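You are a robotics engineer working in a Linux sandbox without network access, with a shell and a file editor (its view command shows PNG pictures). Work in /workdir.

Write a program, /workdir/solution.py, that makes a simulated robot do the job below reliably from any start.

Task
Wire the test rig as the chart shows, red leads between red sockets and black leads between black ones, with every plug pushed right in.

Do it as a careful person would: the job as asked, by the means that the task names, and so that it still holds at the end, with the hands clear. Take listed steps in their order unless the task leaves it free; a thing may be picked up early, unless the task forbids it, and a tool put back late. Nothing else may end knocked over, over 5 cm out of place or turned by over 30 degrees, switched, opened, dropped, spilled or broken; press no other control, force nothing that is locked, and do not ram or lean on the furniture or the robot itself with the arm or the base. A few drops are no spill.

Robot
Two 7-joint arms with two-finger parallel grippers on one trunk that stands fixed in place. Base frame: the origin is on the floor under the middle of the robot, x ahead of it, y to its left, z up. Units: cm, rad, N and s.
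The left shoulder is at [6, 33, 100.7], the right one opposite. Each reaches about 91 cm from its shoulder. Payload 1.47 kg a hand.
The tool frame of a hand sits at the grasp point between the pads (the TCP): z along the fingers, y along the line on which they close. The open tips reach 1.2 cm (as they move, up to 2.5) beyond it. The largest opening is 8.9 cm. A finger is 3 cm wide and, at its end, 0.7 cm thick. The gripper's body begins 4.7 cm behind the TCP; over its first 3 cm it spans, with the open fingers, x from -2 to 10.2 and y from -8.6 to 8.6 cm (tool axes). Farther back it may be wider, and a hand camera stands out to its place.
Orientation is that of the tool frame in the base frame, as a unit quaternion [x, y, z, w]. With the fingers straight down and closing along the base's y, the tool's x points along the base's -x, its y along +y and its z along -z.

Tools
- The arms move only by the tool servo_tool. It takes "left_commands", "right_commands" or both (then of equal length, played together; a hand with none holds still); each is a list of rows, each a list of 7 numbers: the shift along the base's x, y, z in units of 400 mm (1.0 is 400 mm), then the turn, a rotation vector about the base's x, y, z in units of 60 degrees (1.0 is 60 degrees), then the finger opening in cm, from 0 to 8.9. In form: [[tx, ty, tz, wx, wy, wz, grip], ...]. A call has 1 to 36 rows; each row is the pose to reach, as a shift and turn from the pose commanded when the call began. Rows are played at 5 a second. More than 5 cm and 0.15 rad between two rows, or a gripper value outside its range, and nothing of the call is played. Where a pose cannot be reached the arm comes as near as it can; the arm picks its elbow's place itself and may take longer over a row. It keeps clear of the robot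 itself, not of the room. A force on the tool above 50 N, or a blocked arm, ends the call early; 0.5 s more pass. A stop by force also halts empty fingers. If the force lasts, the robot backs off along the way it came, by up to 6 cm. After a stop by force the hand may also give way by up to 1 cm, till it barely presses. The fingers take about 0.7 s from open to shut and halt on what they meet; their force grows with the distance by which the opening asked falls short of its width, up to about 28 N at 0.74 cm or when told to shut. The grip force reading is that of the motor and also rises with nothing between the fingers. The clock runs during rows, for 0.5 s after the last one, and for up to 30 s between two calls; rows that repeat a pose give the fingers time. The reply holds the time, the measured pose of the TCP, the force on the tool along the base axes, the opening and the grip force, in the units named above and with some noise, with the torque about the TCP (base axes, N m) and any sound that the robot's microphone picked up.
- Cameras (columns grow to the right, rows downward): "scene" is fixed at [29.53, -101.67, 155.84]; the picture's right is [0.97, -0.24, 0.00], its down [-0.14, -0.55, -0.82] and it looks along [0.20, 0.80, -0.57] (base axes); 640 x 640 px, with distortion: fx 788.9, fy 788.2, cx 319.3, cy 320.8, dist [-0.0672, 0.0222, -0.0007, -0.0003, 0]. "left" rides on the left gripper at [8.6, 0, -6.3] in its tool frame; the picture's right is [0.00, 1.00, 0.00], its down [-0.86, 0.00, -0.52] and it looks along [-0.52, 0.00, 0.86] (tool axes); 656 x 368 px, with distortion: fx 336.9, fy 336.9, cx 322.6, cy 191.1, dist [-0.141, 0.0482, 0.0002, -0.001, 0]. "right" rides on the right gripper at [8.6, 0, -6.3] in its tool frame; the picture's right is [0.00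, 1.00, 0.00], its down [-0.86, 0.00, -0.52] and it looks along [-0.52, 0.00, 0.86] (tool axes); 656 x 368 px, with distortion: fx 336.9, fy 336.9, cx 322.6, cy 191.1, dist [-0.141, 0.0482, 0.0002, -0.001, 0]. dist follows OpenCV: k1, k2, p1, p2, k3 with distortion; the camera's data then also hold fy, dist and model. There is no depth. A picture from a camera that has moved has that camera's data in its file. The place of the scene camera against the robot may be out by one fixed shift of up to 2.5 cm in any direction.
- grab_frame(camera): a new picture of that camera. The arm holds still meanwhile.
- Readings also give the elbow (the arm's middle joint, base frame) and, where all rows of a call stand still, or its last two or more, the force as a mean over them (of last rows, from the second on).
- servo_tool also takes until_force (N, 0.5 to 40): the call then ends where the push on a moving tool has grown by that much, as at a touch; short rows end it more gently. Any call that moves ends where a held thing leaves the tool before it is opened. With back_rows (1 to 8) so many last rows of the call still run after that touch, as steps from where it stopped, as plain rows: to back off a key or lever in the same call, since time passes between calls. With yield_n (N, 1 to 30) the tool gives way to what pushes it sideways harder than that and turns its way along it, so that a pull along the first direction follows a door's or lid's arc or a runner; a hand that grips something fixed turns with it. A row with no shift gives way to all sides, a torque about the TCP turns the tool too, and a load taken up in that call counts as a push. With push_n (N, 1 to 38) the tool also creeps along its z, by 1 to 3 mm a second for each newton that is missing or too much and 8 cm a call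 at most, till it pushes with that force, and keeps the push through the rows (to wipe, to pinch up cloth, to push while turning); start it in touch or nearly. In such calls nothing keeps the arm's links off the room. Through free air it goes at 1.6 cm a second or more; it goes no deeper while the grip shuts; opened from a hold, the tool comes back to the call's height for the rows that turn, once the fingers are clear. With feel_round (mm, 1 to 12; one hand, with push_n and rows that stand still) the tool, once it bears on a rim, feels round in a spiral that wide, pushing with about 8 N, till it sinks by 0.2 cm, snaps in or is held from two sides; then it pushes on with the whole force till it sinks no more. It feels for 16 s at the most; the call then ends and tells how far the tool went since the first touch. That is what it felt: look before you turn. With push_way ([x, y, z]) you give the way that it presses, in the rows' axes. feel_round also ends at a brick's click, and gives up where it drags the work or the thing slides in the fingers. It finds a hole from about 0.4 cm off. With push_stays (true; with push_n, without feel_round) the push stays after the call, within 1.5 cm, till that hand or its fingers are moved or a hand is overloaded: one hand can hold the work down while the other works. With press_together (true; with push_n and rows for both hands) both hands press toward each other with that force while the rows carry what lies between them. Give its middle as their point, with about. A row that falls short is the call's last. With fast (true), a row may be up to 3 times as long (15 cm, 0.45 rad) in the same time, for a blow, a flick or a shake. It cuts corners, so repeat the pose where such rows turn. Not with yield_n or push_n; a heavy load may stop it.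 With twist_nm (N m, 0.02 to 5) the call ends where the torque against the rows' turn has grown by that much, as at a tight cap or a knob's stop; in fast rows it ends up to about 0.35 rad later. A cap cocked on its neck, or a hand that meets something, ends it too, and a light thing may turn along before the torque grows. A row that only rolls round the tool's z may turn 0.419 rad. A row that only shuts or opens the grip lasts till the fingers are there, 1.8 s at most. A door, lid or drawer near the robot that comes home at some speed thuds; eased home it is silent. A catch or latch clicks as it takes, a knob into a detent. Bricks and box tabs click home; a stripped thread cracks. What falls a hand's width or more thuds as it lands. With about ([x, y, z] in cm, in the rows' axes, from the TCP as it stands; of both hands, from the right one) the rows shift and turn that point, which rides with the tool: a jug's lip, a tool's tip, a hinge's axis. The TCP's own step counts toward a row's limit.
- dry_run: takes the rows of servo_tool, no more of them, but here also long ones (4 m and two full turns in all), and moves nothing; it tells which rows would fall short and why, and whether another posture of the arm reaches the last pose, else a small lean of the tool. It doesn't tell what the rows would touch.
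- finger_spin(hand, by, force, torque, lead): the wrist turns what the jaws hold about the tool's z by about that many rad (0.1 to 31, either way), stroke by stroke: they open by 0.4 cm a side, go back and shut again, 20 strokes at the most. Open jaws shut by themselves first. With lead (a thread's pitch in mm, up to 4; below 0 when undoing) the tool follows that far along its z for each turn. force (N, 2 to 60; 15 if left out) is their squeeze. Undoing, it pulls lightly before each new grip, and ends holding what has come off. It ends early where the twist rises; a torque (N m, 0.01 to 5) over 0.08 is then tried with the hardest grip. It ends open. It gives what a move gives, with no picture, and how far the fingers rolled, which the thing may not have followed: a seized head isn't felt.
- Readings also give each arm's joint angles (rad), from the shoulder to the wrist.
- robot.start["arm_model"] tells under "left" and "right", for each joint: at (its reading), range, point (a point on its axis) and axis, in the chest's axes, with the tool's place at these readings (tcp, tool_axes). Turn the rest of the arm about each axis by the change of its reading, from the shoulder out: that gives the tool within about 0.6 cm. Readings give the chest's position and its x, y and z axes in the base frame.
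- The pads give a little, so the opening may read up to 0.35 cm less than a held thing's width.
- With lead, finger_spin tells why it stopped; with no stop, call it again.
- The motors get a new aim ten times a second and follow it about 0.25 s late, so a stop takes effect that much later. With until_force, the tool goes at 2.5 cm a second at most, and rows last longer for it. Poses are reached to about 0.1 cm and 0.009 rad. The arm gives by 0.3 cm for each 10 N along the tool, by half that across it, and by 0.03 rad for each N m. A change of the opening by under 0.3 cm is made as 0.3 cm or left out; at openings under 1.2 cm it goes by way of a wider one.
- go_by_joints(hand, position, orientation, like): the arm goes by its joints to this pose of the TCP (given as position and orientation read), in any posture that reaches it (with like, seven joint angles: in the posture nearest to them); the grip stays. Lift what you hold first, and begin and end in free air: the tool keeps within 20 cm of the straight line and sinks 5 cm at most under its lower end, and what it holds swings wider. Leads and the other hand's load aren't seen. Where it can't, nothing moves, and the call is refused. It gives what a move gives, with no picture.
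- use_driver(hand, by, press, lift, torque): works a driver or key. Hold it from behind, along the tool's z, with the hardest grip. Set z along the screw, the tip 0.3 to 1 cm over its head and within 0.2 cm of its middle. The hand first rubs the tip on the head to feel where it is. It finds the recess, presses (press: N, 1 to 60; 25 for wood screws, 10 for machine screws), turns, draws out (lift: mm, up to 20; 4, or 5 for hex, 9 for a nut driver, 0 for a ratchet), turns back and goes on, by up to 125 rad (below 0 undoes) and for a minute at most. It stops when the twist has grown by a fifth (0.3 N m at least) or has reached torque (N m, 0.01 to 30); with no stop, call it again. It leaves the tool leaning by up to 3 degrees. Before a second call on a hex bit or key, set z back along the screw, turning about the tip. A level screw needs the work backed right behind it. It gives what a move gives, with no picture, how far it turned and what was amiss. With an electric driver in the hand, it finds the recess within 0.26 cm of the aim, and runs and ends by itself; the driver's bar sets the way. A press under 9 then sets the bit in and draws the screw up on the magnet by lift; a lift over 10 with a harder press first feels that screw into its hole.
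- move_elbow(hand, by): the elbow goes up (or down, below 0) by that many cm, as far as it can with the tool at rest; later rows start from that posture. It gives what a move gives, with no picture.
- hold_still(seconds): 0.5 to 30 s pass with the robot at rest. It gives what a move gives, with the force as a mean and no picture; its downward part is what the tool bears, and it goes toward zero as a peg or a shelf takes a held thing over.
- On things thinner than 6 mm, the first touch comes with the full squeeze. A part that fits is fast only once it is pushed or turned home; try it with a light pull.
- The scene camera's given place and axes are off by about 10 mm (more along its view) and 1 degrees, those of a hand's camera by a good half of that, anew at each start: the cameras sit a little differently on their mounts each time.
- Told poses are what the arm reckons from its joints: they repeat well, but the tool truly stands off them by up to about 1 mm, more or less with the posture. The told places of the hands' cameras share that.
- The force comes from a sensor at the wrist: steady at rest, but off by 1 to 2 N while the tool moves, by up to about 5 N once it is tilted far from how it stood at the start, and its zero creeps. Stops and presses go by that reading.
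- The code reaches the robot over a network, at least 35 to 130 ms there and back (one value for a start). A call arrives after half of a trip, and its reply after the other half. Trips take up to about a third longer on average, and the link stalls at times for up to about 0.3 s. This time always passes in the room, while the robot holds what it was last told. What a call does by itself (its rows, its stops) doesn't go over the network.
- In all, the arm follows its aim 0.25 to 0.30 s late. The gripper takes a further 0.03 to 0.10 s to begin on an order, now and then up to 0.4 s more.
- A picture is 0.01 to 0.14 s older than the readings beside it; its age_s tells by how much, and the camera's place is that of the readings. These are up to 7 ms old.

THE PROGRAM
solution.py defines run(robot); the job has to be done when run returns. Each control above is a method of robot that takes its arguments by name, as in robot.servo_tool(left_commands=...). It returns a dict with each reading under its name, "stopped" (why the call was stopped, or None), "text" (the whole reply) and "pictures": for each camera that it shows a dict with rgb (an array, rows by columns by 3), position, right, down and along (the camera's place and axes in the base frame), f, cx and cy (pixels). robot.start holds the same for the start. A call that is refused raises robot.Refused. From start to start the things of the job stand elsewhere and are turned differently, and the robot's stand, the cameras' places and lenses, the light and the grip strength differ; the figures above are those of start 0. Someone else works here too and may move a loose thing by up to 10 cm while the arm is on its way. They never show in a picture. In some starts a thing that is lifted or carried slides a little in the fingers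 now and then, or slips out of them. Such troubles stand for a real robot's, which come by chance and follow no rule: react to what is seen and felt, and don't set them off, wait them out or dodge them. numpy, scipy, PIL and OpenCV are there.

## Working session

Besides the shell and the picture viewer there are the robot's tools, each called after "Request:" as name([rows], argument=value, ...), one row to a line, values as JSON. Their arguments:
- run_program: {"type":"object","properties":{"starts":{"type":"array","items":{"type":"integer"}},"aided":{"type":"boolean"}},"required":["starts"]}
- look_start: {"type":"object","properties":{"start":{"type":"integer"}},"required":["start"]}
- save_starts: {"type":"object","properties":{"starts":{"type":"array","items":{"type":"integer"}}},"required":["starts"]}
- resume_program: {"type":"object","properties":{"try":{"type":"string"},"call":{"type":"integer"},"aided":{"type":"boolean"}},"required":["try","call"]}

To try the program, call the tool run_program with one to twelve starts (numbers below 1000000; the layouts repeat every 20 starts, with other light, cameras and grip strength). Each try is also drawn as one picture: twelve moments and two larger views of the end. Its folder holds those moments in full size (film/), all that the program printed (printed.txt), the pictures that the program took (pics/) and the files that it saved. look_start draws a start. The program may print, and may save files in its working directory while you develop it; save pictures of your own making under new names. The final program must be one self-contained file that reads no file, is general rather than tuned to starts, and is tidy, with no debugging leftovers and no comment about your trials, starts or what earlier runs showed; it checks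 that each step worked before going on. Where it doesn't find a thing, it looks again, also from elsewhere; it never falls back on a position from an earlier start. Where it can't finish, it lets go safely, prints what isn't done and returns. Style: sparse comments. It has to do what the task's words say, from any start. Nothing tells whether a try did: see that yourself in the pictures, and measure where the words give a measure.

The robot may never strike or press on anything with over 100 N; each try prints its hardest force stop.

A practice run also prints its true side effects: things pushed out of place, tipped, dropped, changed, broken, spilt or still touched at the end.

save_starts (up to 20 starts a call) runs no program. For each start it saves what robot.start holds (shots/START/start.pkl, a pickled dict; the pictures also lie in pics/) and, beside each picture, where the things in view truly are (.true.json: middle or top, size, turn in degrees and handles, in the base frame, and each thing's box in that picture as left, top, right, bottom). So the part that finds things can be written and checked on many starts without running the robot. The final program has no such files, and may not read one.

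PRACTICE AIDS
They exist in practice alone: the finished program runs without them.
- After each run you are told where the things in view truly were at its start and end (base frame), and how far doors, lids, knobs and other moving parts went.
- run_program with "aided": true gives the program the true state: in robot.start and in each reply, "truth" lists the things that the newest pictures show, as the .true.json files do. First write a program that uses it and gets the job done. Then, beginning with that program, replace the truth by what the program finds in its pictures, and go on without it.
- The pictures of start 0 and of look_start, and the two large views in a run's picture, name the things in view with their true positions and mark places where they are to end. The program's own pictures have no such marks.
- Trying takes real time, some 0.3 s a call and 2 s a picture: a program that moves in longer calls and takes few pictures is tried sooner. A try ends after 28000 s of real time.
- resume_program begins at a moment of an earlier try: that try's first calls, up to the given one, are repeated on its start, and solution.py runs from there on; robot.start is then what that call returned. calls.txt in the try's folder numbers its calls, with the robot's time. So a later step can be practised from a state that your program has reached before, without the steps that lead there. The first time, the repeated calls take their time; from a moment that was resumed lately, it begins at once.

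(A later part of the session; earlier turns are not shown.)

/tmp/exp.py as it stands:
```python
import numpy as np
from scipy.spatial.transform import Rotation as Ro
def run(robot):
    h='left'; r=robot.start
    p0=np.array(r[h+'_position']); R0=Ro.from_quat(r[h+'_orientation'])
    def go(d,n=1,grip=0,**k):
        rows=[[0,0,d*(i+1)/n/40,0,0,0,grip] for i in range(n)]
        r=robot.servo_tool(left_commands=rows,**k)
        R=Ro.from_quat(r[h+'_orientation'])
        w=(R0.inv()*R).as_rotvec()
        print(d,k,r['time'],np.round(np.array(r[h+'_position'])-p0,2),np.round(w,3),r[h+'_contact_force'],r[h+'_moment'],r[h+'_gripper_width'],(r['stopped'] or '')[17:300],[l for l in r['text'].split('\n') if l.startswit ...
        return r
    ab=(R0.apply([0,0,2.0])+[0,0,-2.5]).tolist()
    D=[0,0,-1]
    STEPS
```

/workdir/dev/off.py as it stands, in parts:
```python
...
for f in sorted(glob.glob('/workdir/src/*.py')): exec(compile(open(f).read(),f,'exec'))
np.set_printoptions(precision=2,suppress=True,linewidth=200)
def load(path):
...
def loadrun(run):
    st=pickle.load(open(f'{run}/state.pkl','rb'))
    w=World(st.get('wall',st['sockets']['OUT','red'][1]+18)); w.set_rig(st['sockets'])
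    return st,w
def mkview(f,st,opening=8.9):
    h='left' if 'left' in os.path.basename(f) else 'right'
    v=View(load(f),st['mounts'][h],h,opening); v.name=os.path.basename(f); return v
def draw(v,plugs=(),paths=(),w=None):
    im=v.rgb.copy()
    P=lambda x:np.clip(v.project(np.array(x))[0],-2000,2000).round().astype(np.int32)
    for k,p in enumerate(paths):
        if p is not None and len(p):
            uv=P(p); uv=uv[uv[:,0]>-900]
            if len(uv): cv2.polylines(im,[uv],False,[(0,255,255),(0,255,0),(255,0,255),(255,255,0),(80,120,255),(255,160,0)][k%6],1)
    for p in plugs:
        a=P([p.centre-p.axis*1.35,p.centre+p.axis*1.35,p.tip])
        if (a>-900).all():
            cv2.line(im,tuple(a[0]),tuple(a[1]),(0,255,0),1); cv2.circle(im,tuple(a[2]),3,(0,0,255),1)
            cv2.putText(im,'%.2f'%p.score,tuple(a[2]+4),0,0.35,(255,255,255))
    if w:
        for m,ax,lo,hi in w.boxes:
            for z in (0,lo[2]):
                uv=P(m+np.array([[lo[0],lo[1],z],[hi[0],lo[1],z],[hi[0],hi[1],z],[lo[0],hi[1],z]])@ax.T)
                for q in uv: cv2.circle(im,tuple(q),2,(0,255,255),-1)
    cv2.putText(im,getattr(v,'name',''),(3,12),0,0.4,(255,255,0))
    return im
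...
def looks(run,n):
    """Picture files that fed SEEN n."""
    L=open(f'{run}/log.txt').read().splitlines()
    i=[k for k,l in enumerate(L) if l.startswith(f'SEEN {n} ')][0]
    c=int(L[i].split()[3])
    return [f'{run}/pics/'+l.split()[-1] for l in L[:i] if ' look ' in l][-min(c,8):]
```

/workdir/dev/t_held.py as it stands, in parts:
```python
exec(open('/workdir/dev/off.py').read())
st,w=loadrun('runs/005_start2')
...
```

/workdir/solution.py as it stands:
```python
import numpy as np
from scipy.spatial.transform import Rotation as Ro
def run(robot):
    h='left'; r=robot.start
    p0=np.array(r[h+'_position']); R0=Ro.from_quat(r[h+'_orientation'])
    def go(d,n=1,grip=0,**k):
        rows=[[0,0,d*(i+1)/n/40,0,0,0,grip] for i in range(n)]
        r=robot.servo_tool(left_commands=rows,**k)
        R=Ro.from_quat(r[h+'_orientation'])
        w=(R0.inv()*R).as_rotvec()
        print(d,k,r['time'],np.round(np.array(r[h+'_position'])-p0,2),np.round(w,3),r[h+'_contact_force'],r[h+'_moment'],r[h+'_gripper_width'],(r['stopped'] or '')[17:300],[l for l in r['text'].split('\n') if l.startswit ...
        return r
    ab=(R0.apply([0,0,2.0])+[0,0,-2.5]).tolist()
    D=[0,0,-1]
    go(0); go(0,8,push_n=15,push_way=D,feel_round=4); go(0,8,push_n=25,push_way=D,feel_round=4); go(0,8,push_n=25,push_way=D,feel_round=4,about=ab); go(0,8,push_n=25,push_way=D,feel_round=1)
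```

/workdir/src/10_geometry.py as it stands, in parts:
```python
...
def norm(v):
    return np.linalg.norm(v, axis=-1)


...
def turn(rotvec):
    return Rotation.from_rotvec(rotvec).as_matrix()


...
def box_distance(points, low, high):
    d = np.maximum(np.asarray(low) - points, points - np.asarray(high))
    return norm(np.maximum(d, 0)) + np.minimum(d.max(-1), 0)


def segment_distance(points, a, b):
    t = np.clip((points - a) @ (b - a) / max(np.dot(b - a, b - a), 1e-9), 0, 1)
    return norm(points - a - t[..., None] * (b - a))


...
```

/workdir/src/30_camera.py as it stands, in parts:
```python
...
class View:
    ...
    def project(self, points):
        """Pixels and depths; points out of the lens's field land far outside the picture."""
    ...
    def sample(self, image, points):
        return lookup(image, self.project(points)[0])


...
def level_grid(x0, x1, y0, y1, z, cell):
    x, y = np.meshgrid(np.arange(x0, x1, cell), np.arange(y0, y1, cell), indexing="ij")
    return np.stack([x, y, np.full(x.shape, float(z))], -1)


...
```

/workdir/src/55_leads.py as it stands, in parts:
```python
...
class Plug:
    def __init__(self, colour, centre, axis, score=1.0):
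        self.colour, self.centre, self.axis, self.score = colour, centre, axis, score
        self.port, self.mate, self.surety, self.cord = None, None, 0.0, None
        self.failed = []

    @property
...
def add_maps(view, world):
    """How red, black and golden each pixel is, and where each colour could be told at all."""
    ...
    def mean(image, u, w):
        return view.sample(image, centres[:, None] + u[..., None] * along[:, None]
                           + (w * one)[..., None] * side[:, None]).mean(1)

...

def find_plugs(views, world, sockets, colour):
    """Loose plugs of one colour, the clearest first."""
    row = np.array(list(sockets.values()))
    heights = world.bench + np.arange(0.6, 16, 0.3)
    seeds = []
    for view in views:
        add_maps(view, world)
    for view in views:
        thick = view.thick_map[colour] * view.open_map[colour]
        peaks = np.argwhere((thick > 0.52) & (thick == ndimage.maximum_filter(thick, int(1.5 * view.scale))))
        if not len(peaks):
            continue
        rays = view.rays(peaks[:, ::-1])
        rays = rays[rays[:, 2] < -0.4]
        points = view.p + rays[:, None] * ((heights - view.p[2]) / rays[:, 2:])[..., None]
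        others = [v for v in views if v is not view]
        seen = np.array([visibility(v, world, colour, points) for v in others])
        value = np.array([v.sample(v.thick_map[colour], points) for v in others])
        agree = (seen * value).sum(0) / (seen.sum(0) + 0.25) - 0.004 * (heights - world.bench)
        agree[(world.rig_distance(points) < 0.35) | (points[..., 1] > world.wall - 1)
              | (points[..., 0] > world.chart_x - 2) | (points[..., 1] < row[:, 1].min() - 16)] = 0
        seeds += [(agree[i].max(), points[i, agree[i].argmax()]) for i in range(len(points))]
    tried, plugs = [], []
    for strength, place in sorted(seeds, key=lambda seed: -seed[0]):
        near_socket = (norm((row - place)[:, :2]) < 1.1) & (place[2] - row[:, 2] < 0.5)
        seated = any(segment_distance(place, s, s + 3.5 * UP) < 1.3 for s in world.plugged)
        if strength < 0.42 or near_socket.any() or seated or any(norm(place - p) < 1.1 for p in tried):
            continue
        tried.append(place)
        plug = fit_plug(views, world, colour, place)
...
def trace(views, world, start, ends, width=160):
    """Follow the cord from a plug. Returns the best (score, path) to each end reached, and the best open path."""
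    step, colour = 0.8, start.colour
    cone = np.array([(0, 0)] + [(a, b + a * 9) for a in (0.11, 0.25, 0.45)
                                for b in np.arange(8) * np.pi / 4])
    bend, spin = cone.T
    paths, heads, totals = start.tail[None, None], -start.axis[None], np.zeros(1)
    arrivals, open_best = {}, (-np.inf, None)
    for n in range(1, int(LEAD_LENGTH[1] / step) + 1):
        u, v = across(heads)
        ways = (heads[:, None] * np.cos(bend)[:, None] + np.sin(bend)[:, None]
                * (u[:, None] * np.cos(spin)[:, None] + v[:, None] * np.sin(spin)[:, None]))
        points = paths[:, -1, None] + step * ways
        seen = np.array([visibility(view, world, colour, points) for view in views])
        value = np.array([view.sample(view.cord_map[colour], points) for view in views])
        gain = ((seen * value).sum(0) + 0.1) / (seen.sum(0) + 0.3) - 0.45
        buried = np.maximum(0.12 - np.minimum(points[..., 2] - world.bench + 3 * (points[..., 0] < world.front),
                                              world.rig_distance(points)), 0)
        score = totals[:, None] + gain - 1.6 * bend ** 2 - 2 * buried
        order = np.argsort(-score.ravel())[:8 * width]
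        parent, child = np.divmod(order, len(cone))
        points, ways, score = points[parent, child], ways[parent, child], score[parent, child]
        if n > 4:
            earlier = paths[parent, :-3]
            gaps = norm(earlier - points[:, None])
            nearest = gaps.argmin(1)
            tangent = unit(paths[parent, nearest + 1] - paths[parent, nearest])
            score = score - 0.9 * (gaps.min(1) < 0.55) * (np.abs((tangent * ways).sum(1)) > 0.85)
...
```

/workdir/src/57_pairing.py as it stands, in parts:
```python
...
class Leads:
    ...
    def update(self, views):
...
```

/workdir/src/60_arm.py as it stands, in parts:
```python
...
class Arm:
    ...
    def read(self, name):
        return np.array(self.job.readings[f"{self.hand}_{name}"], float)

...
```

Request:
resume_program(try="008_start5", call=87, aided=true)

```text
start 5: the program ran to its end; ended at 273 s after 5 calls; force stops 0; side effects: rig red lead3 a is still touched; picture: runs/010_start5/film.png
truly, at the start (base frame, cm): red test lead middle [38.9, 21.0, 74.3]; red banana plug middle [31.4, 31.2, 74.6], turned 170.0 degrees; red banana plug middle [35.1, 33.1, 74.6], turned -154.0 degrees; black test lead middle [42.2, 35.0, 74.3]; black banana plug middle [37.2, 46.6, 74.6], turned -168.0 degrees; black banana plug middle [41.3, 47.6, 74.6], turned -167.0 degrees; red test lead middle [32.7, -4.7, 74.3]; red banana plug middle [37.9, 6.8, 74.6], turned 109.0 degrees; red banana plug middle [41.4, 4.4, 74.6], turned 145.0 degrees; black test lead middle [27.7, 5.9, 74.3]; black banana plug middle [28.2, 18.5, 74.6], turned -11.0 degrees; black banana plug middle [32.3, 17.7, 74.6], turned 167.0 degrees; red test lead middle [33.5, -31.0, 74.3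]; red banana plug middle [28.9, -19.1, 74.6], turned 14.0 degrees; red banana plug middle [32.3, -18.7, 74.6], turned 12.0 degrees; black test lead middle [37.8, -28.9, 74.4]
truly, at the end (base frame, cm): red test lead middle [38.9, 21.0, 74.3]; black test lead middle [42.2, 35.0, 74.3]; black banana plug middle [41.3, 47.6, 74.6], turned -167.0 degrees; red test lead middle [49.1, -1.3, 83.6]; red banana plug middle [49.0, -10.1, 82.8], turned 1.0 degrees; red banana plug middle [50.1, 13.4, 80.8], turned -82.0 degrees; black test lead middle [27.7, 5.9, 74.3]; black banana plug middle [28.2, 18.5, 74.6], turned -11.0 degrees; red test lead middle [43.9, -29.3, 79.5]; red banana plug middle [49.5, -23.5, 83.2], turned 5.0 degrees; red banana plug middle [33.4, -18.5, 74.7], turned -154.0 degrees; black test lead middle [38.3, -28.9, 74.4]; black banana plug middle [37.2, -16.0, 74.7], turned -171.0 degrees; black banana plug middle [41.1, -17.0, 74.7], turned 175.0 degrees; test speaker middle [54.7, -19.0, 78.4], turned -88.0 degrees; dome tweeter middle [42.5, -44.5, 75.2], turned 90.0 degrees
0 {} 240.8 [0. 0. 0.] [0. 0. 0.] [-0.2, 2.3, -0.9] [-0.16, -0.3, -0.36] 1.28  []
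0 {'push_n': 15, 'push_way': [0, 0, -1], 'feel_round': 4} 243.7 [-0.1  -0.07 -0.83] [0.015 0.026 0.008] [-0.7, 2.5, -0.1] [-0.14, -0.29, -0.37] 1.25 (left hand): it sank and bears again, or is held from two sides; the commanded pose is now the measured one []
0 {'push_n': 25, 'push_way': [0, 0, -1], 'feel_round': 4} 251.2 [-0.16 -0.06 -0.98] [ 0.026  0.067 -0.012] [-0.3, 2.4, -0.6] [-0.06, -0.24, -0.38] 1.25 (left hand): it sank and bears again, or is held from two sides; the commanded pose is now the measured one []
0 {'push_n': 25, 'push_way': [0, 0, -1], 'feel_round': 4, 'about': [1.901956923101528, -0.49962564861749875, -2.864601253302439]} 256.2 [-0.15 -0.08 -1.03] [ 0.031  0.067 -0.009] [-0.8, 2.7, -0.7] [-0.08, -0.28, -0.35] 1.19 (left hand): it sank and bears again, or is held from two sides; the commanded pose is now the measured one []
0 {'push_n': 25, 'push_way': [0, 0, -1], 'feel_round': 1} 273.4 [-0.16 -0.03 -1.02] [ 0.014  0.077 -0.009] [-0.6, 2.0, 5.4] [-0.09, -0.37, -0.36] 1.19  []
```

```bash
cd /workdir && sed 's/STEPS/go(0); go(0,8,push_n=15,push_way=D,feel_round=4); go(0,1,1.9); go(0.3,2,1.9); go(0,1,0); go(0,8,push_n=15,push_way=D,feel_round=4); go(0,1,1.9); go(0,1,0); go(0,8,push_n=22,push_way=D,feel_round=4); go(0,1,1.9); go(0,1,0); go(0,8,push_n=30,push_way=D,feel_round=4)/; s/\[17:300\]/[17:40]/' /tmp/exp.py > solution.py; grep -A4 'PLAN TWEETER r' runs/008_start5/log.txt | head -1; sed -n '/#86 /,/#89 /p' runs/008_start5/log.txt | cut -c1-180
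```

```text
PLAN TWEETER r[ 29.03 -19.37  74.92][-0.22  0.97  0.04]0.96 left cost 1.45 grasp 0.44 style [0.   0.18 1.9  0.57] yaw -0.26 swing 0
  #86 look left 108_left.png
HELD [0.12 0.14 0.16] [-0.98  0.    0.18] 0.0 [1.02 0.82 0.74] [ 0.08 -0.18  0.  ] 1.18
  #87 servo left n19 {'until_force': 4} t239.9 real344 p[47.55, -22.91, 85.3] F[-0.2, 2.3, -0.8] w1.28 q[ 1.01  0.74  0.17  1.77 -2.09  1.11  2.53]  stopped in row 13 (left hand): 
FIRST [ 0.05 -0.01 -0.32]
  #88 servo left n8 {'push_n': 25, 'feel_round': 4} t244.6 real351 p[47.7, -23.04, 83.42] F[-1.0, 2.9, -0.1] w1.25 q[ 1.07  0.85  0.13  1.74 -2.16  1.27  2.62]  stopped in row 8 (l
PUSHED 2.20 True
  #89 servo left n1  t245.6 real353 p[47.71, -23.03, 83.43] F[-0.8, 3.0, -1.1] w1.88 q[ 1.07  0.85  0.13  1.74 -2.16  1.27  2.62]   
```

Request:
resume_program(try="008_start5", call=87)

```text
start 5: the program ran to its end; ended at 291 s after 12 calls; force stops 0; side effects: rig red lead3 a is still touched; picture: runs/011_start5/film.png
truly, at the start (base frame, cm): red test lead middle [38.9, 21.0, 74.3]; red banana plug middle [31.4, 31.2, 74.6], turned 170.0 degrees; red banana plug middle [35.1, 33.1, 74.6], turned -154.0 degrees; black test lead middle [42.2, 35.0, 74.3]; black banana plug middle [37.2, 46.6, 74.6], turned -168.0 degrees; black banana plug middle [41.3, 47.6, 74.6], turned -167.0 degrees; red test lead middle [32.7, -4.7, 74.3]; red banana plug middle [37.9, 6.8, 74.6], turned 109.0 degrees; red banana plug middle [41.4, 4.4, 74.6], turned 145.0 degrees; black test lead middle [27.7, 5.9, 74.3]; black banana plug middle [28.2, 18.5, 74.6], turned -11.0 degrees; black banana plug middle [32.3, 17.7, 74.6], turned 167.0 degrees; red test lead middle [33.5, -31.0, 74.3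]; red banana plug middle [28.9, -19.1, 74.6], turned 14.0 degrees; red banana plug middle [32.3, -18.7, 74.6], turned 12.0 degrees; black test lead middle [37.8, -28.9, 74.4]
truly, at the end (base frame, cm): red test lead middle [38.9, 21.0, 74.3]; black test lead middle [42.2, 35.0, 74.3]; red test lead middle [49.1, -1.3, 83.6]; red banana plug middle [49.0, -10.1, 82.8], turned 1.0 degrees; red banana plug middle [50.1, 13.4, 80.8], turned -82.0 degrees; black test lead middle [27.7, 5.9, 74.3]; black banana plug middle [28.2, 18.5, 74.6], turned -11.0 degrees; red test lead middle [43.8, -29.3, 79.4]; red banana plug middle [49.5, -23.5, 82.8], turned 9.0 degrees; red banana plug middle [33.4, -18.5, 74.7], turned -154.0 degrees; black test lead middle [38.3, -28.9, 74.4]; test speaker middle [54.7, -19.0, 78.4], turned -88.0 degrees; dome tweeter middle [42.5, -44.5, 75.2], turned 90.0 degrees; damping foam block middle [55.5, -45.5, 75.4], turned -90.0 degrees; small woofer middle [42.5, -52.5, 75.9], turned -90.0 degrees; damping foam block middle [55.5, -53.5, 75.4], turned -90.0 degrees
0 {} 240.8 [0. 0. 0.] [0. 0. 0.] [-0.2, 2.3, -0.9] [-0.16, -0.3, -0.36] 1.28  []
0 {'push_n': 15, 'push_way': [0, 0, -1], 'feel_round': 4} 243.6 [-0.1  -0.06 -0.84] [0.012 0.028 0.005] [-0.7, 2.8, -0.3] [-0.15, -0.31, -0.4] 1.25 (left hand): it sank an []
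0 {} 244.7 [-0.1  -0.05 -0.86] [0.012 0.026 0.008] [-0.7, 2.8, -1.7] [-0.14, -0.26, -0.38] 1.91  []
0.3 {} 245.7 [-0.09 -0.07 -0.45] [0.014 0.028 0.007] [-0.8, 2.6, -1.8] [-0.14, -0.27, -0.35] 1.91  []
0 {} 246.8 [-0.1  -0.08 -0.54] [0.014 0.028 0.007] [-0.7, 2.5, -1.5] [-0.13, -0.28, -0.37] 1.25  []
0 {'push_n': 15, 'push_way': [0, 0, -1], 'feel_round': 4} 264.1 [-0.07 -0.03 -0.64] [ 0.004  0.034 -0.006] [-1.8, -3.0, 2.5] [-0.31, -0.38, -0.5] 1.19  []
0 {} 265.5 [-0.07 -0.03 -0.66] [ 0.005  0.035 -0.005] [-0.8, 2.7, -1.9] [-0.14, -0.29, -0.36] 1.91  []
0 {} 266.6 [-0.07 -0.03 -0.63] [ 0.004  0.035 -0.003] [-0.9, 2.7, -1.5] [-0.11, -0.3, -0.36] 1.19  []
0 {'push_n': 22, 'push_way': [0, 0, -1], 'feel_round': 4} 280.0 [-0.2  -0.05 -1.05] [ 0.016  0.153 -0.006] [-0.9, 3.0, -0.4] [-0.06, -0.22, -0.37] 1.19 (left hand): it sank an []
0 {} 281.1 [-0.21 -0.05 -1.05] [ 0.016  0.153 -0.006] [-1.0, 2.9, -1.8] [-0.09, -0.27, -0.39] 1.91  []
0 {} 282.1 [-0.2  -0.04 -1.04] [ 0.016  0.153 -0.006] [-1.0, 3.2, -1.4] [-0.07, -0.25, -0.39] 1.19  []
0 {'push_n': 30, 'push_way': [0, 0, -1], 'feel_round': 4} 291.0 [-0.28 -0.11 -1.89] [ 0.041  0.257 -0.004] [-2.1, 3.4, 0.0] [0.02, -0.15, -0.4] 1.19 (left hand): it sank an ['heard: snap']
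```

```bash
cd /workdir && python3 - <<'E'
s=open('/tmp/exp.py').read().replace('[17:300]','[17:40]')
s=s.replace('STEPS','''r=go(0,8,push_n=25,push_way=D,feel_round=4,about=ab)
    r=go(0,8,push_n=32,push_way=D,feel_round=4,about=ab)
    for i in range(12):
        r=go(0.3,2)
        if r[h+'_position'][2]>p0[2]: break
    r=go(-2,10,until_force=4)
    for i in range(9):
        r=go(-0.4,2)
        if 'snap' in r['text']: break
''')
open('solution.py','w').write(s)
E
```

```text
(no output)
```

Request:
resume_program(try="008_start5", call=87)

```text
start 5: the program ran to its end; ended at 264 s after 14 calls; force stops 0; side effects: rig red lead3 a is still touched; picture: runs/012_start5/film.png
truly, at the start (base frame, cm): red test lead middle [38.9, 21.0, 74.3]; red banana plug middle [31.4, 31.2, 74.6], turned 170.0 degrees; red banana plug middle [35.1, 33.1, 74.6], turned -154.0 degrees; black test lead middle [42.2, 35.0, 74.3]; black banana plug middle [37.2, 46.6, 74.6], turned -168.0 degrees; black banana plug middle [41.3, 47.6, 74.6], turned -167.0 degrees; red test lead middle [32.7, -4.7, 74.3]; red banana plug middle [37.9, 6.8, 74.6], turned 109.0 degrees; red banana plug middle [41.4, 4.4, 74.6], turned 145.0 degrees; black test lead middle [27.7, 5.9, 74.3]; black banana plug middle [28.2, 18.5, 74.6], turned -11.0 degrees; black banana plug middle [32.3, 17.7, 74.6], turned 167.0 degrees; red test lead middle [33.5, -31.0, 74.3]; red banana plug middle [28.9, -19.1, 74.6], turned 14.0 degrees; red banana plug middle [32.3, -18.7, 74.6], turned 12.0 degrees; black test lead middle [37.8, -28.9, 74.4]
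truly, at the end (base frame, cm): red test lead middle [38.9, 21.0, 74.3]; black test lead middle [42.2, 35.0, 74.3]; red test lead middle [49.1, -1.3, 83.6]; red banana plug middle [49.0, -10.1, 82.8], turned 1.0 degrees; red banana plug middle [50.1, 13.4, 80.8], turned -82.0 degrees; black test lead middle [27.7, 5.9, 74.3]; black banana plug middle [28.2, 18.5, 74.6], turned -11.0 degrees; red test lead middle [43.8, -29.4, 79.4]; red banana plug middle [49.6, -23.5, 82.8], turned 5.0 degrees; red banana plug middle [33.4, -18.5, 74.7], turned -154.0 degrees; black test lead middle [38.3, -28.9, 74.4]; black banana plug middle [37.2, -16.0, 74.7], turned -171.0 degrees; test speaker middle [54.7, -19.0, 78.4], turned -88.0 degrees; dome tweeter middle [42.5, -44.5, 75.2], turned 90.0 degrees; damping foam block middle [55.5, -45.5, 75.4], turned -90.0 degrees; small woofer middle [42.5, -52.5, 75.9], turned -90.0 degrees
0 {'push_n': 25, 'push_way': [0, 0, -1], 'feel_round': 4, 'about': [1.901956923101528, -0.49962564861749875, -2.864601253302439]} 243.2 [-0.06 -0.07 -1.34] [0.007 0.028 0.002] [-0.3, 1.9, -0.1] [-0.12, -0.34, -0.37] 1.25 (left hand): it sank an ['heard: snap']
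0 {'push_n': 32, 'push_way': [0, 0, -1], 'feel_round': 4, 'about': [1.901956923101528, -0.49962564861749875, -2.864601253302439]} 250.8 [-0.08 -0.07 -1.37] [ 0.011  0.045 -0.004] [-1.0, 2.7, -0.6] [-0.1, -0.28, -0.38] 1.25 (left hand): it sank an []
0.3 {} 251.9 [-0.07 -0.07 -1.36] [ 0.011  0.042 -0.004] [0.9, 0.6, -6.1] [-0.15, -0.23, -0.43] 1.25  []
0.3 {} 252.9 [-0.06 -0.06 -1.33] [ 0.01   0.036 -0.003] [2.4, -1.3, -9.8] [-0.2, -0.18, -0.46] 1.25  []
0.3 {} 254.0 [-0.07 -0.07 -1.14] [ 0.01   0.036 -0.003] [2.3, -1.2, -10.0] [-0.21, -0.19, -0.46] 1.25  []
0.3 {} 255.1 [-0.07 -0.05 -0.05] [ 0.016  0.044 -0.006] [-2.2, 3.8, -0.3] [-0.09, -0.26, -0.33] 1.25  ['heard: pop']
0.3 {} 256.1 [-0.06 -0.06  0.02] [ 0.013  0.042 -0.003] [-2.0, 3.6, -2.3] [-0.1, -0.25, -0.33] 1.25  []
-2 {'until_force': 4} 257.3 [-0.06 -0.05  0.01] [ 0.013  0.045 -0.005] [-1.0, 2.6, -1.9] [-0.12, -0.26, -0.35] 1.25 (left hand): the force  []
-0.4 {} 258.4 [-0.1  -0.05 -0.15] [ 0.014  0.046 -0.004] [-3.3, 5.5, 2.2] [-0.05, -0.28, -0.32] 1.25  []
-0.4 {} 259.4 [-0.08 -0.05 -0.68] [ 0.014  0.046 -0.004] [-3.2, 5.0, 1.1] [-0.06, -0.25, -0.34] 1.25  []
-0.4 {} 260.5 [-0.1  -0.05 -0.71] [ 0.014  0.049 -0.006] [-3.2, 5.6, 5.0] [-0.07, -0.33, -0.33] 1.25  []
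-0.4 {} 261.6 [-0.11 -0.07 -0.86] [ 0.017  0.052 -0.006] [-6.2, 9.3, 9.9] [0.04, -0.34, -0.26] 1.25  []
-0.4 {} 262.6 [-0.12 -0.08 -0.99] [ 0.018  0.058 -0.007] [-6.1, 9.5, 12.6] [0.03, -0.42, -0.23] 1.25  []
-0.4 {} 263.6 [-0.09 -0.09 -1.42] [ 0.018  0.058 -0.007] [-5.6, 8.8, 11.9] [0.05, -0.41, -0.28] 1.25  ['heard: snap']
```

```bash
cd /workdir && head -8 runs/012_start5/printed.txt | sed "s/'push_way.*\]}/}/" | cut -c1-170
```

```text
0 {'push_n': 25, } 243.2 [-0.06 -0.07 -1.34] [0.007 0.028 0.002] [-0.3, 1.9, -0.1] [-0.12, -0.34, -0.37] 1.25 (left hand): it sank an ['heard: snap']
0 {'push_n': 32, } 250.8 [-0.08 -0.07 -1.37] [ 0.011  0.045 -0.004] [-1.0, 2.7, -0.6] [-0.1, -0.28, -0.38] 1.25 (left hand): it sank an []
0.3 {} 251.9 [-0.07 -0.07 -1.36] [ 0.011  0.042 -0.004] [0.9, 0.6, -6.1] [-0.15, -0.23, -0.43] 1.25  []
0.3 {} 252.9 [-0.06 -0.06 -1.33] [ 0.01   0.036 -0.003] [2.4, -1.3, -9.8] [-0.2, -0.18, -0.46] 1.25  []
0.3 {} 254.0 [-0.07 -0.07 -1.14] [ 0.01   0.036 -0.003] [2.3, -1.2, -10.0] [-0.21, -0.19, -0.46] 1.25  []
0.3 {} 255.1 [-0.07 -0.05 -0.05] [ 0.016  0.044 -0.006] [-2.2, 3.8, -0.3] [-0.09, -0.26, -0.33] 1.25  ['heard: pop']
0.3 {} 256.1 [-0.06 -0.06  0.02] [ 0.013  0.042 -0.003] [-2.0, 3.6, -2.3] [-0.1, -0.25, -0.33] 1.25  []
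-2 {'until_force': 4} 257.3 [-0.06 -0.05  0.01] [ 0.013  0.045 -0.005] [-1.0, 2.6, -1.9] [-0.12, -0.26, -0.35] 1.25 (left hand): the force  []
```

```bash
cd /workdir && cp -r src /tmp/src_v1 && cat > src/50_world.py <<'E'
# ---------------------------------------------------------------- the rig and the room

# Each unit: its ports, its top's extent about them (back, front, left, right) and its height.
UNITS = ((PORTS[:1], (10.6, 3.4, 14.3, 5.5), 6.3),
         (PORTS[1:4], (8.6, 3.4, 13.3, 13.5), 5.8),
         (PORTS[4:], (13.6, 3.4, 13.3, 14.6), 7.8))
NOMINAL_BENCH = 74.0


class Unit:
    """One box of the rig. Its frame lies in its top, amid its sockets."""
    CELL, MARGIN = 0.15, 80

    def __init__(self, ports, extent, height, sockets):
        keys = list(itertools.product(ports, COLOURS))
        places = np.array([sockets[key] for key in keys])
        back, front, left, right = extent
        self.low, self.high = np.array([-front, -right, -height]), np.array([back, left, 0.0])
        side = places[0] - places[-1]
        self.put(places.mean(0), np.arctan2(-side[0], side[1]))
        self.local = dict(zip(keys, (places - self.middle) @ self.axes * [1, 1, 0]))
        self.pattern = None

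    def put(self, middle, yaw):
        self.middle, self.yaw, self.axes = middle, yaw, turn(yaw * UP)

    def sockets(self):
        return {key: self.middle + self.axes @ place for key, place in self.local.items()}

    def top_view(self, views):
        """The fine detail in the plane of the top, seen from straight above."""
        rim = self.CELL * self.MARGIN
        grid = level_grid(self.low[0] - rim, self.high[0] + rim, self.low[1] - rim, self.high[1] + rim, 0, self.CELL)
        points = self.middle + grid @ self.axes.T
        total, weight = np.zeros((2,) + grid.shape[:2], np.float32)
        for view in views:
            seen = (view.sample(view.free, points) > 0.99).astype(np.float32)
            level = np.log(view.sample(view.rgb[..., 1].astype(np.float32), points) + 20)
            around = cv2.GaussianBlur(level * seen, (0, 0), 4) / (cv2.GaussianBlur(seen, (0, 0), 4) + 1e-4)
            seen *= (30 / np.maximum(norm(points - view.p), 20)) ** 4
            total += seen * np.clip(cv2.GaussianBlur(level, (0, 0), 0.7) - around, -0.4, 0.4)
            weight += seen
        return total / (weight + 0.05)

    def learn(self, views):
        self.pattern = self.top_view(views)[self.MARGIN:-self.MARGIN, self.MARGIN:-self.MARGIN].copy()

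    def track(self, views):
        """Find the top's print again; True if the unit has moved."""
        image, m = self.top_view(views), self.MARGIN
        image += np.random.default_rng(0).normal(0, 0.01, image.shape).astype(np.float32)
        pivot = tuple(float(m - self.low[k] / self.CELL) for k in (1, 0))

        def match(angle):
            turned = cv2.warpAffine(image, cv2.getRotationMatrix2D(pivot, -np.degrees(angle), 1), image.shape[::-1])
            return cv2.matchTemplate(turned, self.pattern, cv2.TM_CCOEFF_NORMED)

        angle = max(np.arange(-0.54, 0.55, 0.03), key=lambda a: match(a).max())
        angle = max(angle + np.arange(-0.024, 0.025, 0.006), key=lambda a: match(a).max())
        scores, here = match(angle), match(0)[m - 1:m + 2, m - 1:m + 2].max()
        shift = np.r_[np.array(np.unravel_index(scores.argmax(), scores.shape)) - m, 0] * self.CELL
        dev("track", self, scores.max(), here, shift, angle)
        if scores.max() < max(0.4, 1.35 * here):
            return False
        self.put(self.middle + turn((self.yaw + angle) * UP) @ shift, self.yaw + angle)
        return True


class World:
    def __init__(self):
        self.bench, self.wall, self.row = NOMINAL_BENCH, 200.0, 55.0
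        self.chart_x, self.front = 200.0, 0.0
        self.units, self.sockets, self.filled = [], {}, set()
        self.arches = np.zeros((0, 3))

    def set_rig(self, sockets, views):
        self.units = [Unit(*shape, sockets) for shape in UNITS]
        for box in self.units:
            box.learn(views)
            self.sockets.update(box.sockets())
        self.bench = float(np.mean([box.middle[2] + box.low[2] for box in self.units]))
        self.row = self.units[1].middle[0]
        self.chart_x, self.front = self.row + 12, self.row - 21

    def track(self, views):
        moved = [box for box in self.units if box.track(views)]
        for box in moved:
            self.sockets.update(box.sockets())
        return moved

    def unit_of(self, key):
        return next(box for box in self.units if key in box.local)

    @property
    def plugged(self):
        return [self.sockets[key] for key in sorted(self.filled)]

    def rig_distance(self, points):
        d = np.full(points.shape[:-1], 99.0)
        for box in self.units:
            d = np.minimum(d, box_distance((points - box.middle) @ box.axes, box.low, box.high))
        return d

    def distance(self, points):
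        """To everything fixed but the bench top."""
        x, y, z = points[..., 0], points[..., 1], points[..., 2]
        chart = np.maximum(0.9 * (self.chart_x - x) + 0.4 * (z - self.bench), z - self.bench - 32)
        mast = np.hypot(x + 9, y) - 4
        d = np.minimum(np.minimum(self.wall - y, mast), np.minimum(chart, self.rig_distance(points)))
        for place in self.plugged:
            d = np.minimum(d, segment_distance(points, place, place + 4 * UP) - BARREL_R)
        return d

    def cord_distance(self, points):
        """To the cords that stand up from the sockets."""
        rising = [place + z * UP for place in self.plugged for z in (4, 7)]
        if not rising:
            return np.full(points.shape[:-1], 20.0)
        return np.minimum(cKDTree(np.r_[self.arches, rising]).query(points, distance_upper_bound=20)[0], 20)

    def dark_sides(self, view):
        """The pixels that show the black sides of the amplifier and the crossover."""
        mask = np.zeros(view.rgb.shape[:2], np.uint8)
        steps = np.linspace(0, 1, 12)[:, None]
        for box in self.units[:2]:
            (x0, y0, z0), (x1, y1, _) = box.low, box.high
            rim = box.middle + np.array([[x0, y0, 0], [x0, y1, 0], [x1, y1, 0], [x1, y0, 0]]) @ box.axes.T
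            for a, b in zip(rim, np.roll(rim, -1, 0)):
                if np.dot(np.cross(UP, b - a), view.p - a) > -3:
                    top = a + steps * (b - a)
                    uv = view.project(np.array([top, top + z0 * UP]))[0]
                    for i in range(len(steps) - 1):
                        quad = np.r_[uv[0, i:i + 2], uv[1, i:i + 2][::-1]]
                        if quad.min() > -900:
                            cv2.fillPoly(mask, [quad.round().astype(np.int32)], 1)
        return mask

    def hidden(self, eye, points):
        """Whether a unit stands between the eye and each point."""
        out = np.zeros(points.shape[:-1], bool)
        for box in self.units:
            o, d = (eye - box.middle) @ box.axes, (points - eye) @ box.axes
            d = np.where(np.abs(d) < 1e-6, 1e-6, d)
            t0, t1 = (box.low - o) / d, (box.high - 0.25 - o) / d
            enter = np.minimum(t0, t1).max(-1)
            out |= (enter < np.maximum(t0, t1).min(-1)) & (enter > 0) & (enter < 1)
        return out


def find_wall(views, world):
    """Where the bench's wood gives way to the wall at its left end."""
    out = world.sockets["OUT", "red"]
    cell, start = 0.25, out[1] + 8
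    grid = level_grid(out[0] - 21, out[0] - 7, start, start + 24, world.bench, cell)
    edges = []
    for view in views:
        seen = view.sample(view.free, grid) > 0.99
        rgb = view.sample(view.rgb, grid).astype(float) + 8
        warmth = np.ma.median(np.ma.array(np.log(rgb[..., 0] / rgb[..., 2]), mask=~seen), 0).filled(0)
        steps = [(np.median(warmth[i - 10:i]) - np.median(warmth[i:i + 10]) + warmth[i - 1] - warmth[i + 1])
                 * (seen[:, i - 10:i + 10].mean(0).min() > 0.4) for i in range(10, len(warmth) - 10)]
        if max(steps) > 0.15:
            edges.append(start + cell * (10 + int(np.argmax(steps))))
    return float(np.median(edges)) if edges else None


E
python3 - <<'E'
import re
p='/workdir/src/55_leads.py'; s=open(p).read()
s=s.replace('''        self.port, self.mate, self.surety, self.cord = None, None, 0.0, None
        self.failed = []
''','''        self.port, self.mate, self.surety, self.cord = None, None, 0.0, None
''')
s=s.replace('''def find_plugs(views, world, sockets, colour):
    """Loose plugs of one colour, the clearest first."""
    row = np.array(list(sockets.values()))
    heights = world.bench + np.arange(0.6, 16, 0.3)
    seeds = []
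    for view in views:
        add_maps(view, world)
''','''def find_plugs(views, world, colour):
    """Loose plugs of one colour, the clearest first."""
    row = np.array(list(world.sockets.values()))
    heights = world.bench + np.arange(0.6, 13, 0.3)
    seeds = []
''')
s=s.replace('''        agree[(world.rig_distance(points) < 0.35) | (points[..., 1] > world.wall - 1)
              | (points[..., 0] > world.chart_x - 2) | (points[..., 1] < row[:, 1].min() - 16)] = 0
''','''        x, y, gap = points[..., 0], points[..., 1], world.rig_distance(points)
        agree[(gap < 0.35) | ((gap > 9) & (heights > world.bench + 4)) | (y > world.wall - 1)
              | (y < row[:, 1].min() - 16) | (x > world.chart_x - 2) | (x < world.front - 7)] = 0
''')
s=s.replace('''for a in (0.11, 0.25, 0.45)
''','''for a in (0.11, 0.25, 0.45, 0.8)
''')
s=s.replace('''        score = totals[:, None] + gain - 1.6 * bend ** 2 - 2 * buried
''','''        # A cord turns in a tight hairpin over a seated plug.
        stiffness = np.full((len(paths), 1), 1.6)
        for place in world.plugged:
            stiffness[norm(paths[:, -1] - place - 6.5 * UP) < 3.5] = 0.5
        score = totals[:, None] + gain - stiffness * bend ** 2 - 2 * buried - 0.5 * (points[..., 2] > world.bench + 19)
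''')
open(p,'w').write(s)
p='/workdir/dev/off.py'; s=open(p).read()
s=s.replace('''    w=World(st.get('wall',st['sockets']['OUT','red'][1]+18)); w.set_rig(st['sockets'])
''','''    w=World(); w.wall=max(st.get('wall',0),st['sockets']['OUT','red'][1]+17)
    w.set_rig(st['sockets'],[mkview(f,st) for f in looks(run,1)] if os.path.exists(f'{run}/seen01.pkl') else [])
''').replace('''for m,ax,lo,hi in w.boxes:''','''for m,ax,lo,hi in [(b.middle,b.axes,b.low,b.high) for b in w.units]:''')
s=s.replace("np.set_printoptions","def dev(*a): pass\nnp.set_printoptions",1)
open(p,'w').write(s)
E
cat > /tmp/a.py <<'E'
exec(open('/workdir/dev/off.py').read())
for run,n,col,pa,pb in (('runs/008_start2',14,'black','LOW','WOOFER'),('runs/008_start5',3,'red','LOW','WOOFER'),('runs/008_start5',5,'red','HIGH','TWEETER'),('runs/008_start5',5,'red','LOW','WOOFER'),('runs/008_start2',28,'red','OUT','IN'),('runs/008_start2',33,'black','OUT','IN'),('runs/008_start5',18,'black','LOW','WOOFER')):
    st,w=loadrun(run); w.filled={(pa,col),(pb,col)}
    vs=[mkview(f,st) for f in looks(run,n)]
    for v in vs: add_maps(v,w)
    a,b=[Plug(col,st['sockets'][p,col]+1.4*UP,-UP) for p in (pa,pb)]
    for s,e in ((a,b),(b,a)):
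        t=time.time(); arr,path=trace(vs,w,s,[e])
        d=norm(path-e.tail); i=d.argmin()
        print(run,n,[round(x[0],2) for x in arr.values()],len(path),'closest %.1f'%(i*0.8),d[i].round(2),path[i]-e.tail, path[i]-path[i-1],'z',path[:,2].max().round(1), path[:,2].min().round(1),'%.1fs'%(time.time()-t))
def dev(what,box,best,here,shift,angle): print('  %.2f/%.2f %s %.2f'%(best,here,shift[:2],angle),end='')
for run,ns in (('runs/008_start2',(2,13,14,15,16,24,25,27,33,36,40)),('runs/008_start5',(2,5,8,18,30,34))):
    st,w=loadrun(run)
    for n in ns:
        t=time.time(); print(n,end=''); m=w.track([mkview(f,st) for f in looks(run,n)]); print('  moved',[w.units.index(b) for b in m],'%.1fs'%(time.time()-t))
    print({k[0]+k[1][0]:v[:2] for k,v in w.sockets.items()})
E
python3 /tmp/a.py
```

```text
runs/008_start2 14 [] 55 closest 34.4 1.62 [ 1.41  0.12 -0.8 ] [ 0.48 -0.36  0.53] z 91.6 79.1 1.3s
runs/008_start2 14 [] 45 closest 31.2 0.4 [ 0.   -0.04  0.4 ] [-0.05  0.2  -0.77] z 93.0 80.1 1.1s
runs/008_start5 3 [0.33] 55 closest 39.2 0.39 [ 0.03 -0.04  0.38] [-0.06 -0.   -0.8 ] z 87.8 80.3 1.1s
runs/008_start5 3 [0.33] 54 closest 39.2 0.13 [ 0.08  0.05 -0.09] [-0.13  0.17 -0.77] z 87.7 80.4 1.3s
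runs/008_start5 5 [] 44 closest 32.8 2.38 [-0.35 -0.46 -2.31] [ 0.64 -0.48 -0.02] z 86.0 82.8 0.9s
runs/008_start5 5 [0.18] 53 closest 38.4 0.31 [ 0.1   0.02 -0.29] [ 0.05  0.11 -0.79] z 89.4 80.4 1.0s
runs/008_start5 5 [0.27] 48 closest 34.4 2.35 [ 1.37 -1.86  0.41] [0.04 0.11 0.79] z 88.3 80.0 1.0s
runs/008_start5 5 [0.28] 55 closest 40.0 0.26 [ 0.1  -0.02 -0.24] [-0.05 -0.   -0.8 ] z 87.7 79.8 1.1s
runs/008_start2 28 [] 51 closest 35.2 2.25 [ 2.04 -0.16  0.94] [-0.22  0.26  0.72] z 88.3 77.1 1.0s
runs/008_start2 28 [] 8 closest 0.8 13.48 [ -1.28 -13.42   0.26] [0.09 0.02 0.8 ] z 88.6 83.7 1.2s
runs/008_start2 33 [] 29 closest 8.8 8.73 [ 3.5   7.99 -0.33] [ 0.51 -0.21 -0.58] z 86.6 74.3 1.0s
runs/008_start2 33 [] 50 closest 23.2 11.37 [-3.99 -6.48 -8.46] [ 0.7   0.05 -0.38] z 85.8 74.1 1.1s
runs/008_start5 18 [] 28 closest 12.8 15.07 [-2.04 14.47 -3.65] [-0.14 -0.42 -0.67] z 86.4 74.1 0.7s
runs/008_start5 18 [] 11 closest 1.6 23.28 [ -1.15 -22.98   3.51] [-0.18  0.21  0.75] z 93.0 85.7 0.8s
2  0.50/0.49 [ 0.   -0.15] 0.01  0.95/0.95 [0. 0.] 0.00  0.82/0.81 [0. 0.] -0.01  moved [] 0.9s
13  0.45/0.43 [0. 0.] -0.02  0.95/0.95 [0. 0.] 0.00  0.77/0.76 [0. 0.] -0.01  moved [] 1.0s
14  0.65/0.64 [0. 0.] -0.01  0.92/0.92 [0. 0.] 0.00  0.76/0.75 [0. 0.] -0.01  moved [] 0.9s
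15  0.10/0.00 [ -5.1  -10.95] 0.21  0.69/0.69 [0. 0.] 0.00  0.68/0.02 [-0.45  2.85] -0.10  moved [2] 0.8s
16  0.11/0.00 [ -3.9 -11.4] 0.14  0.70/0.70 [0. 0.] 0.00  0.67/0.67 [0. 0.] -0.01  moved [] 0.9s
24  0.09/0.00 [ -6.9  -10.05] 0.32  0.60/0.60 [0. 0.] -0.01  0.65/0.63 [-0.15  0.  ] -0.01  moved [] 0.9s
25  0.58/0.57 [ 0.   -0.15] 0.01  0.91/0.91 [0. 0.] 0.00  0.74/0.71 [0. 0.] -0.01  moved [] 1.1s
27  0.93/0.93 [0. 0.] 0.00  0.86/0.86 [0. 0.] 0.00  0.35/0.34 [-0.15  0.15] -0.02  moved [] 1.0s
33  0.80/0.77 [0. 0.] -0.01  0.83/0.82 [0. 0.] -0.01  0.36/0.34 [-0.3   0.15] -0.03  moved [] 0.8s
36  0.31/0.30 [-0.15  0.  ] 0.02  0.75/0.75 [0.15 0.15] 0.00  0.64/0.63 [0. 0.] -0.01  moved [] 0.8s
40  0.12/0.00 [ -6.   -11.25] 0.40  0.45/0.44 [0.15 0.15] -0.01  0.68/0.67 [0. 0.] -0.01  moved [] 0.8s
{'OUTr': array([67.7 , 30.67]), 'OUTb': array([67.62, 27.28]), 'INr': array([66.33, 17.24]), 'INb': array([66.11, 13.85]), 'LOWr': array([65.76,  8.25]), 'LOWb': array([65.54,  4.86]), 'HIGHr': array([65.18, -0.73]), 'HIGHb': array([64.97, -4.12]), 'WOOFERr': array([ 67.99, -13.  ]), 'WOOFERb': array([ 67.23, -16.3 ]), 'TWEETERr': array([ 64.95, -26.1 ]), 'TWEETERb': array([ 64.19, -29.4 ])}
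2  0.41/0.40 [ 0.   -0.15] 0.01  0.96/0.96 [0. 0.] 0.00  0.81/0.81 [ 0.   -0.15] 0.01  moved [] 1.1s
5  0.20/0.02 [-7.05 -2.55] 0.14  0.76/0.76 [0. 0.] 0.00  0.73/0.72 [-0.15 -0.15] 0.01  moved [] 1.1s
8  0.47/0.45 [0.15 0.15] -0.01  0.77/0.77 [0.   0.15] 0.00  0.38/0.32 [-0.3   0.45] -0.03  moved [] 0.8s
18  0.28/0.25 [-0.15 -0.15] -0.03  0.72/0.72 [-0.15  0.  ] 0.01  0.48/0.35 [-0.45  0.45] -0.03  moved [2] 0.6s
30  0.83/0.82 [0.   0.15] 0.01  0.82/0.82 [0.   0.15] 0.00  0.49/0.49 [0.15 0.  ] 0.01  moved [] 0.8s
34  0.92/0.92 [0. 0.] 0.01  0.70/0.70 [0. 0.] 0.00  0.37/0.36 [ 0.15 -0.15] 0.01  moved [] 0.8s
{'OUTr': array([50.53, 34.8 ]), 'OUTb': array([50.92, 31.43]), 'INr': array([49.74, 22.41]), 'INb': array([49.86, 19.02]), 'LOWr': array([50.06, 13.42]), 'LOWb': array([50.18, 10.03]), 'HIGHr': array([50.38,  4.45]), 'HIGHb': array([50.5 ,  1.05]), 'WOOFERr': array([48.84, -9.51]), 'WOOFERb': array([ 48.88, -12.91]), 'TWEETERr': array([ 49.04, -23.01]), 'TWEETERb': array([ 49.08, -26.41])}
```

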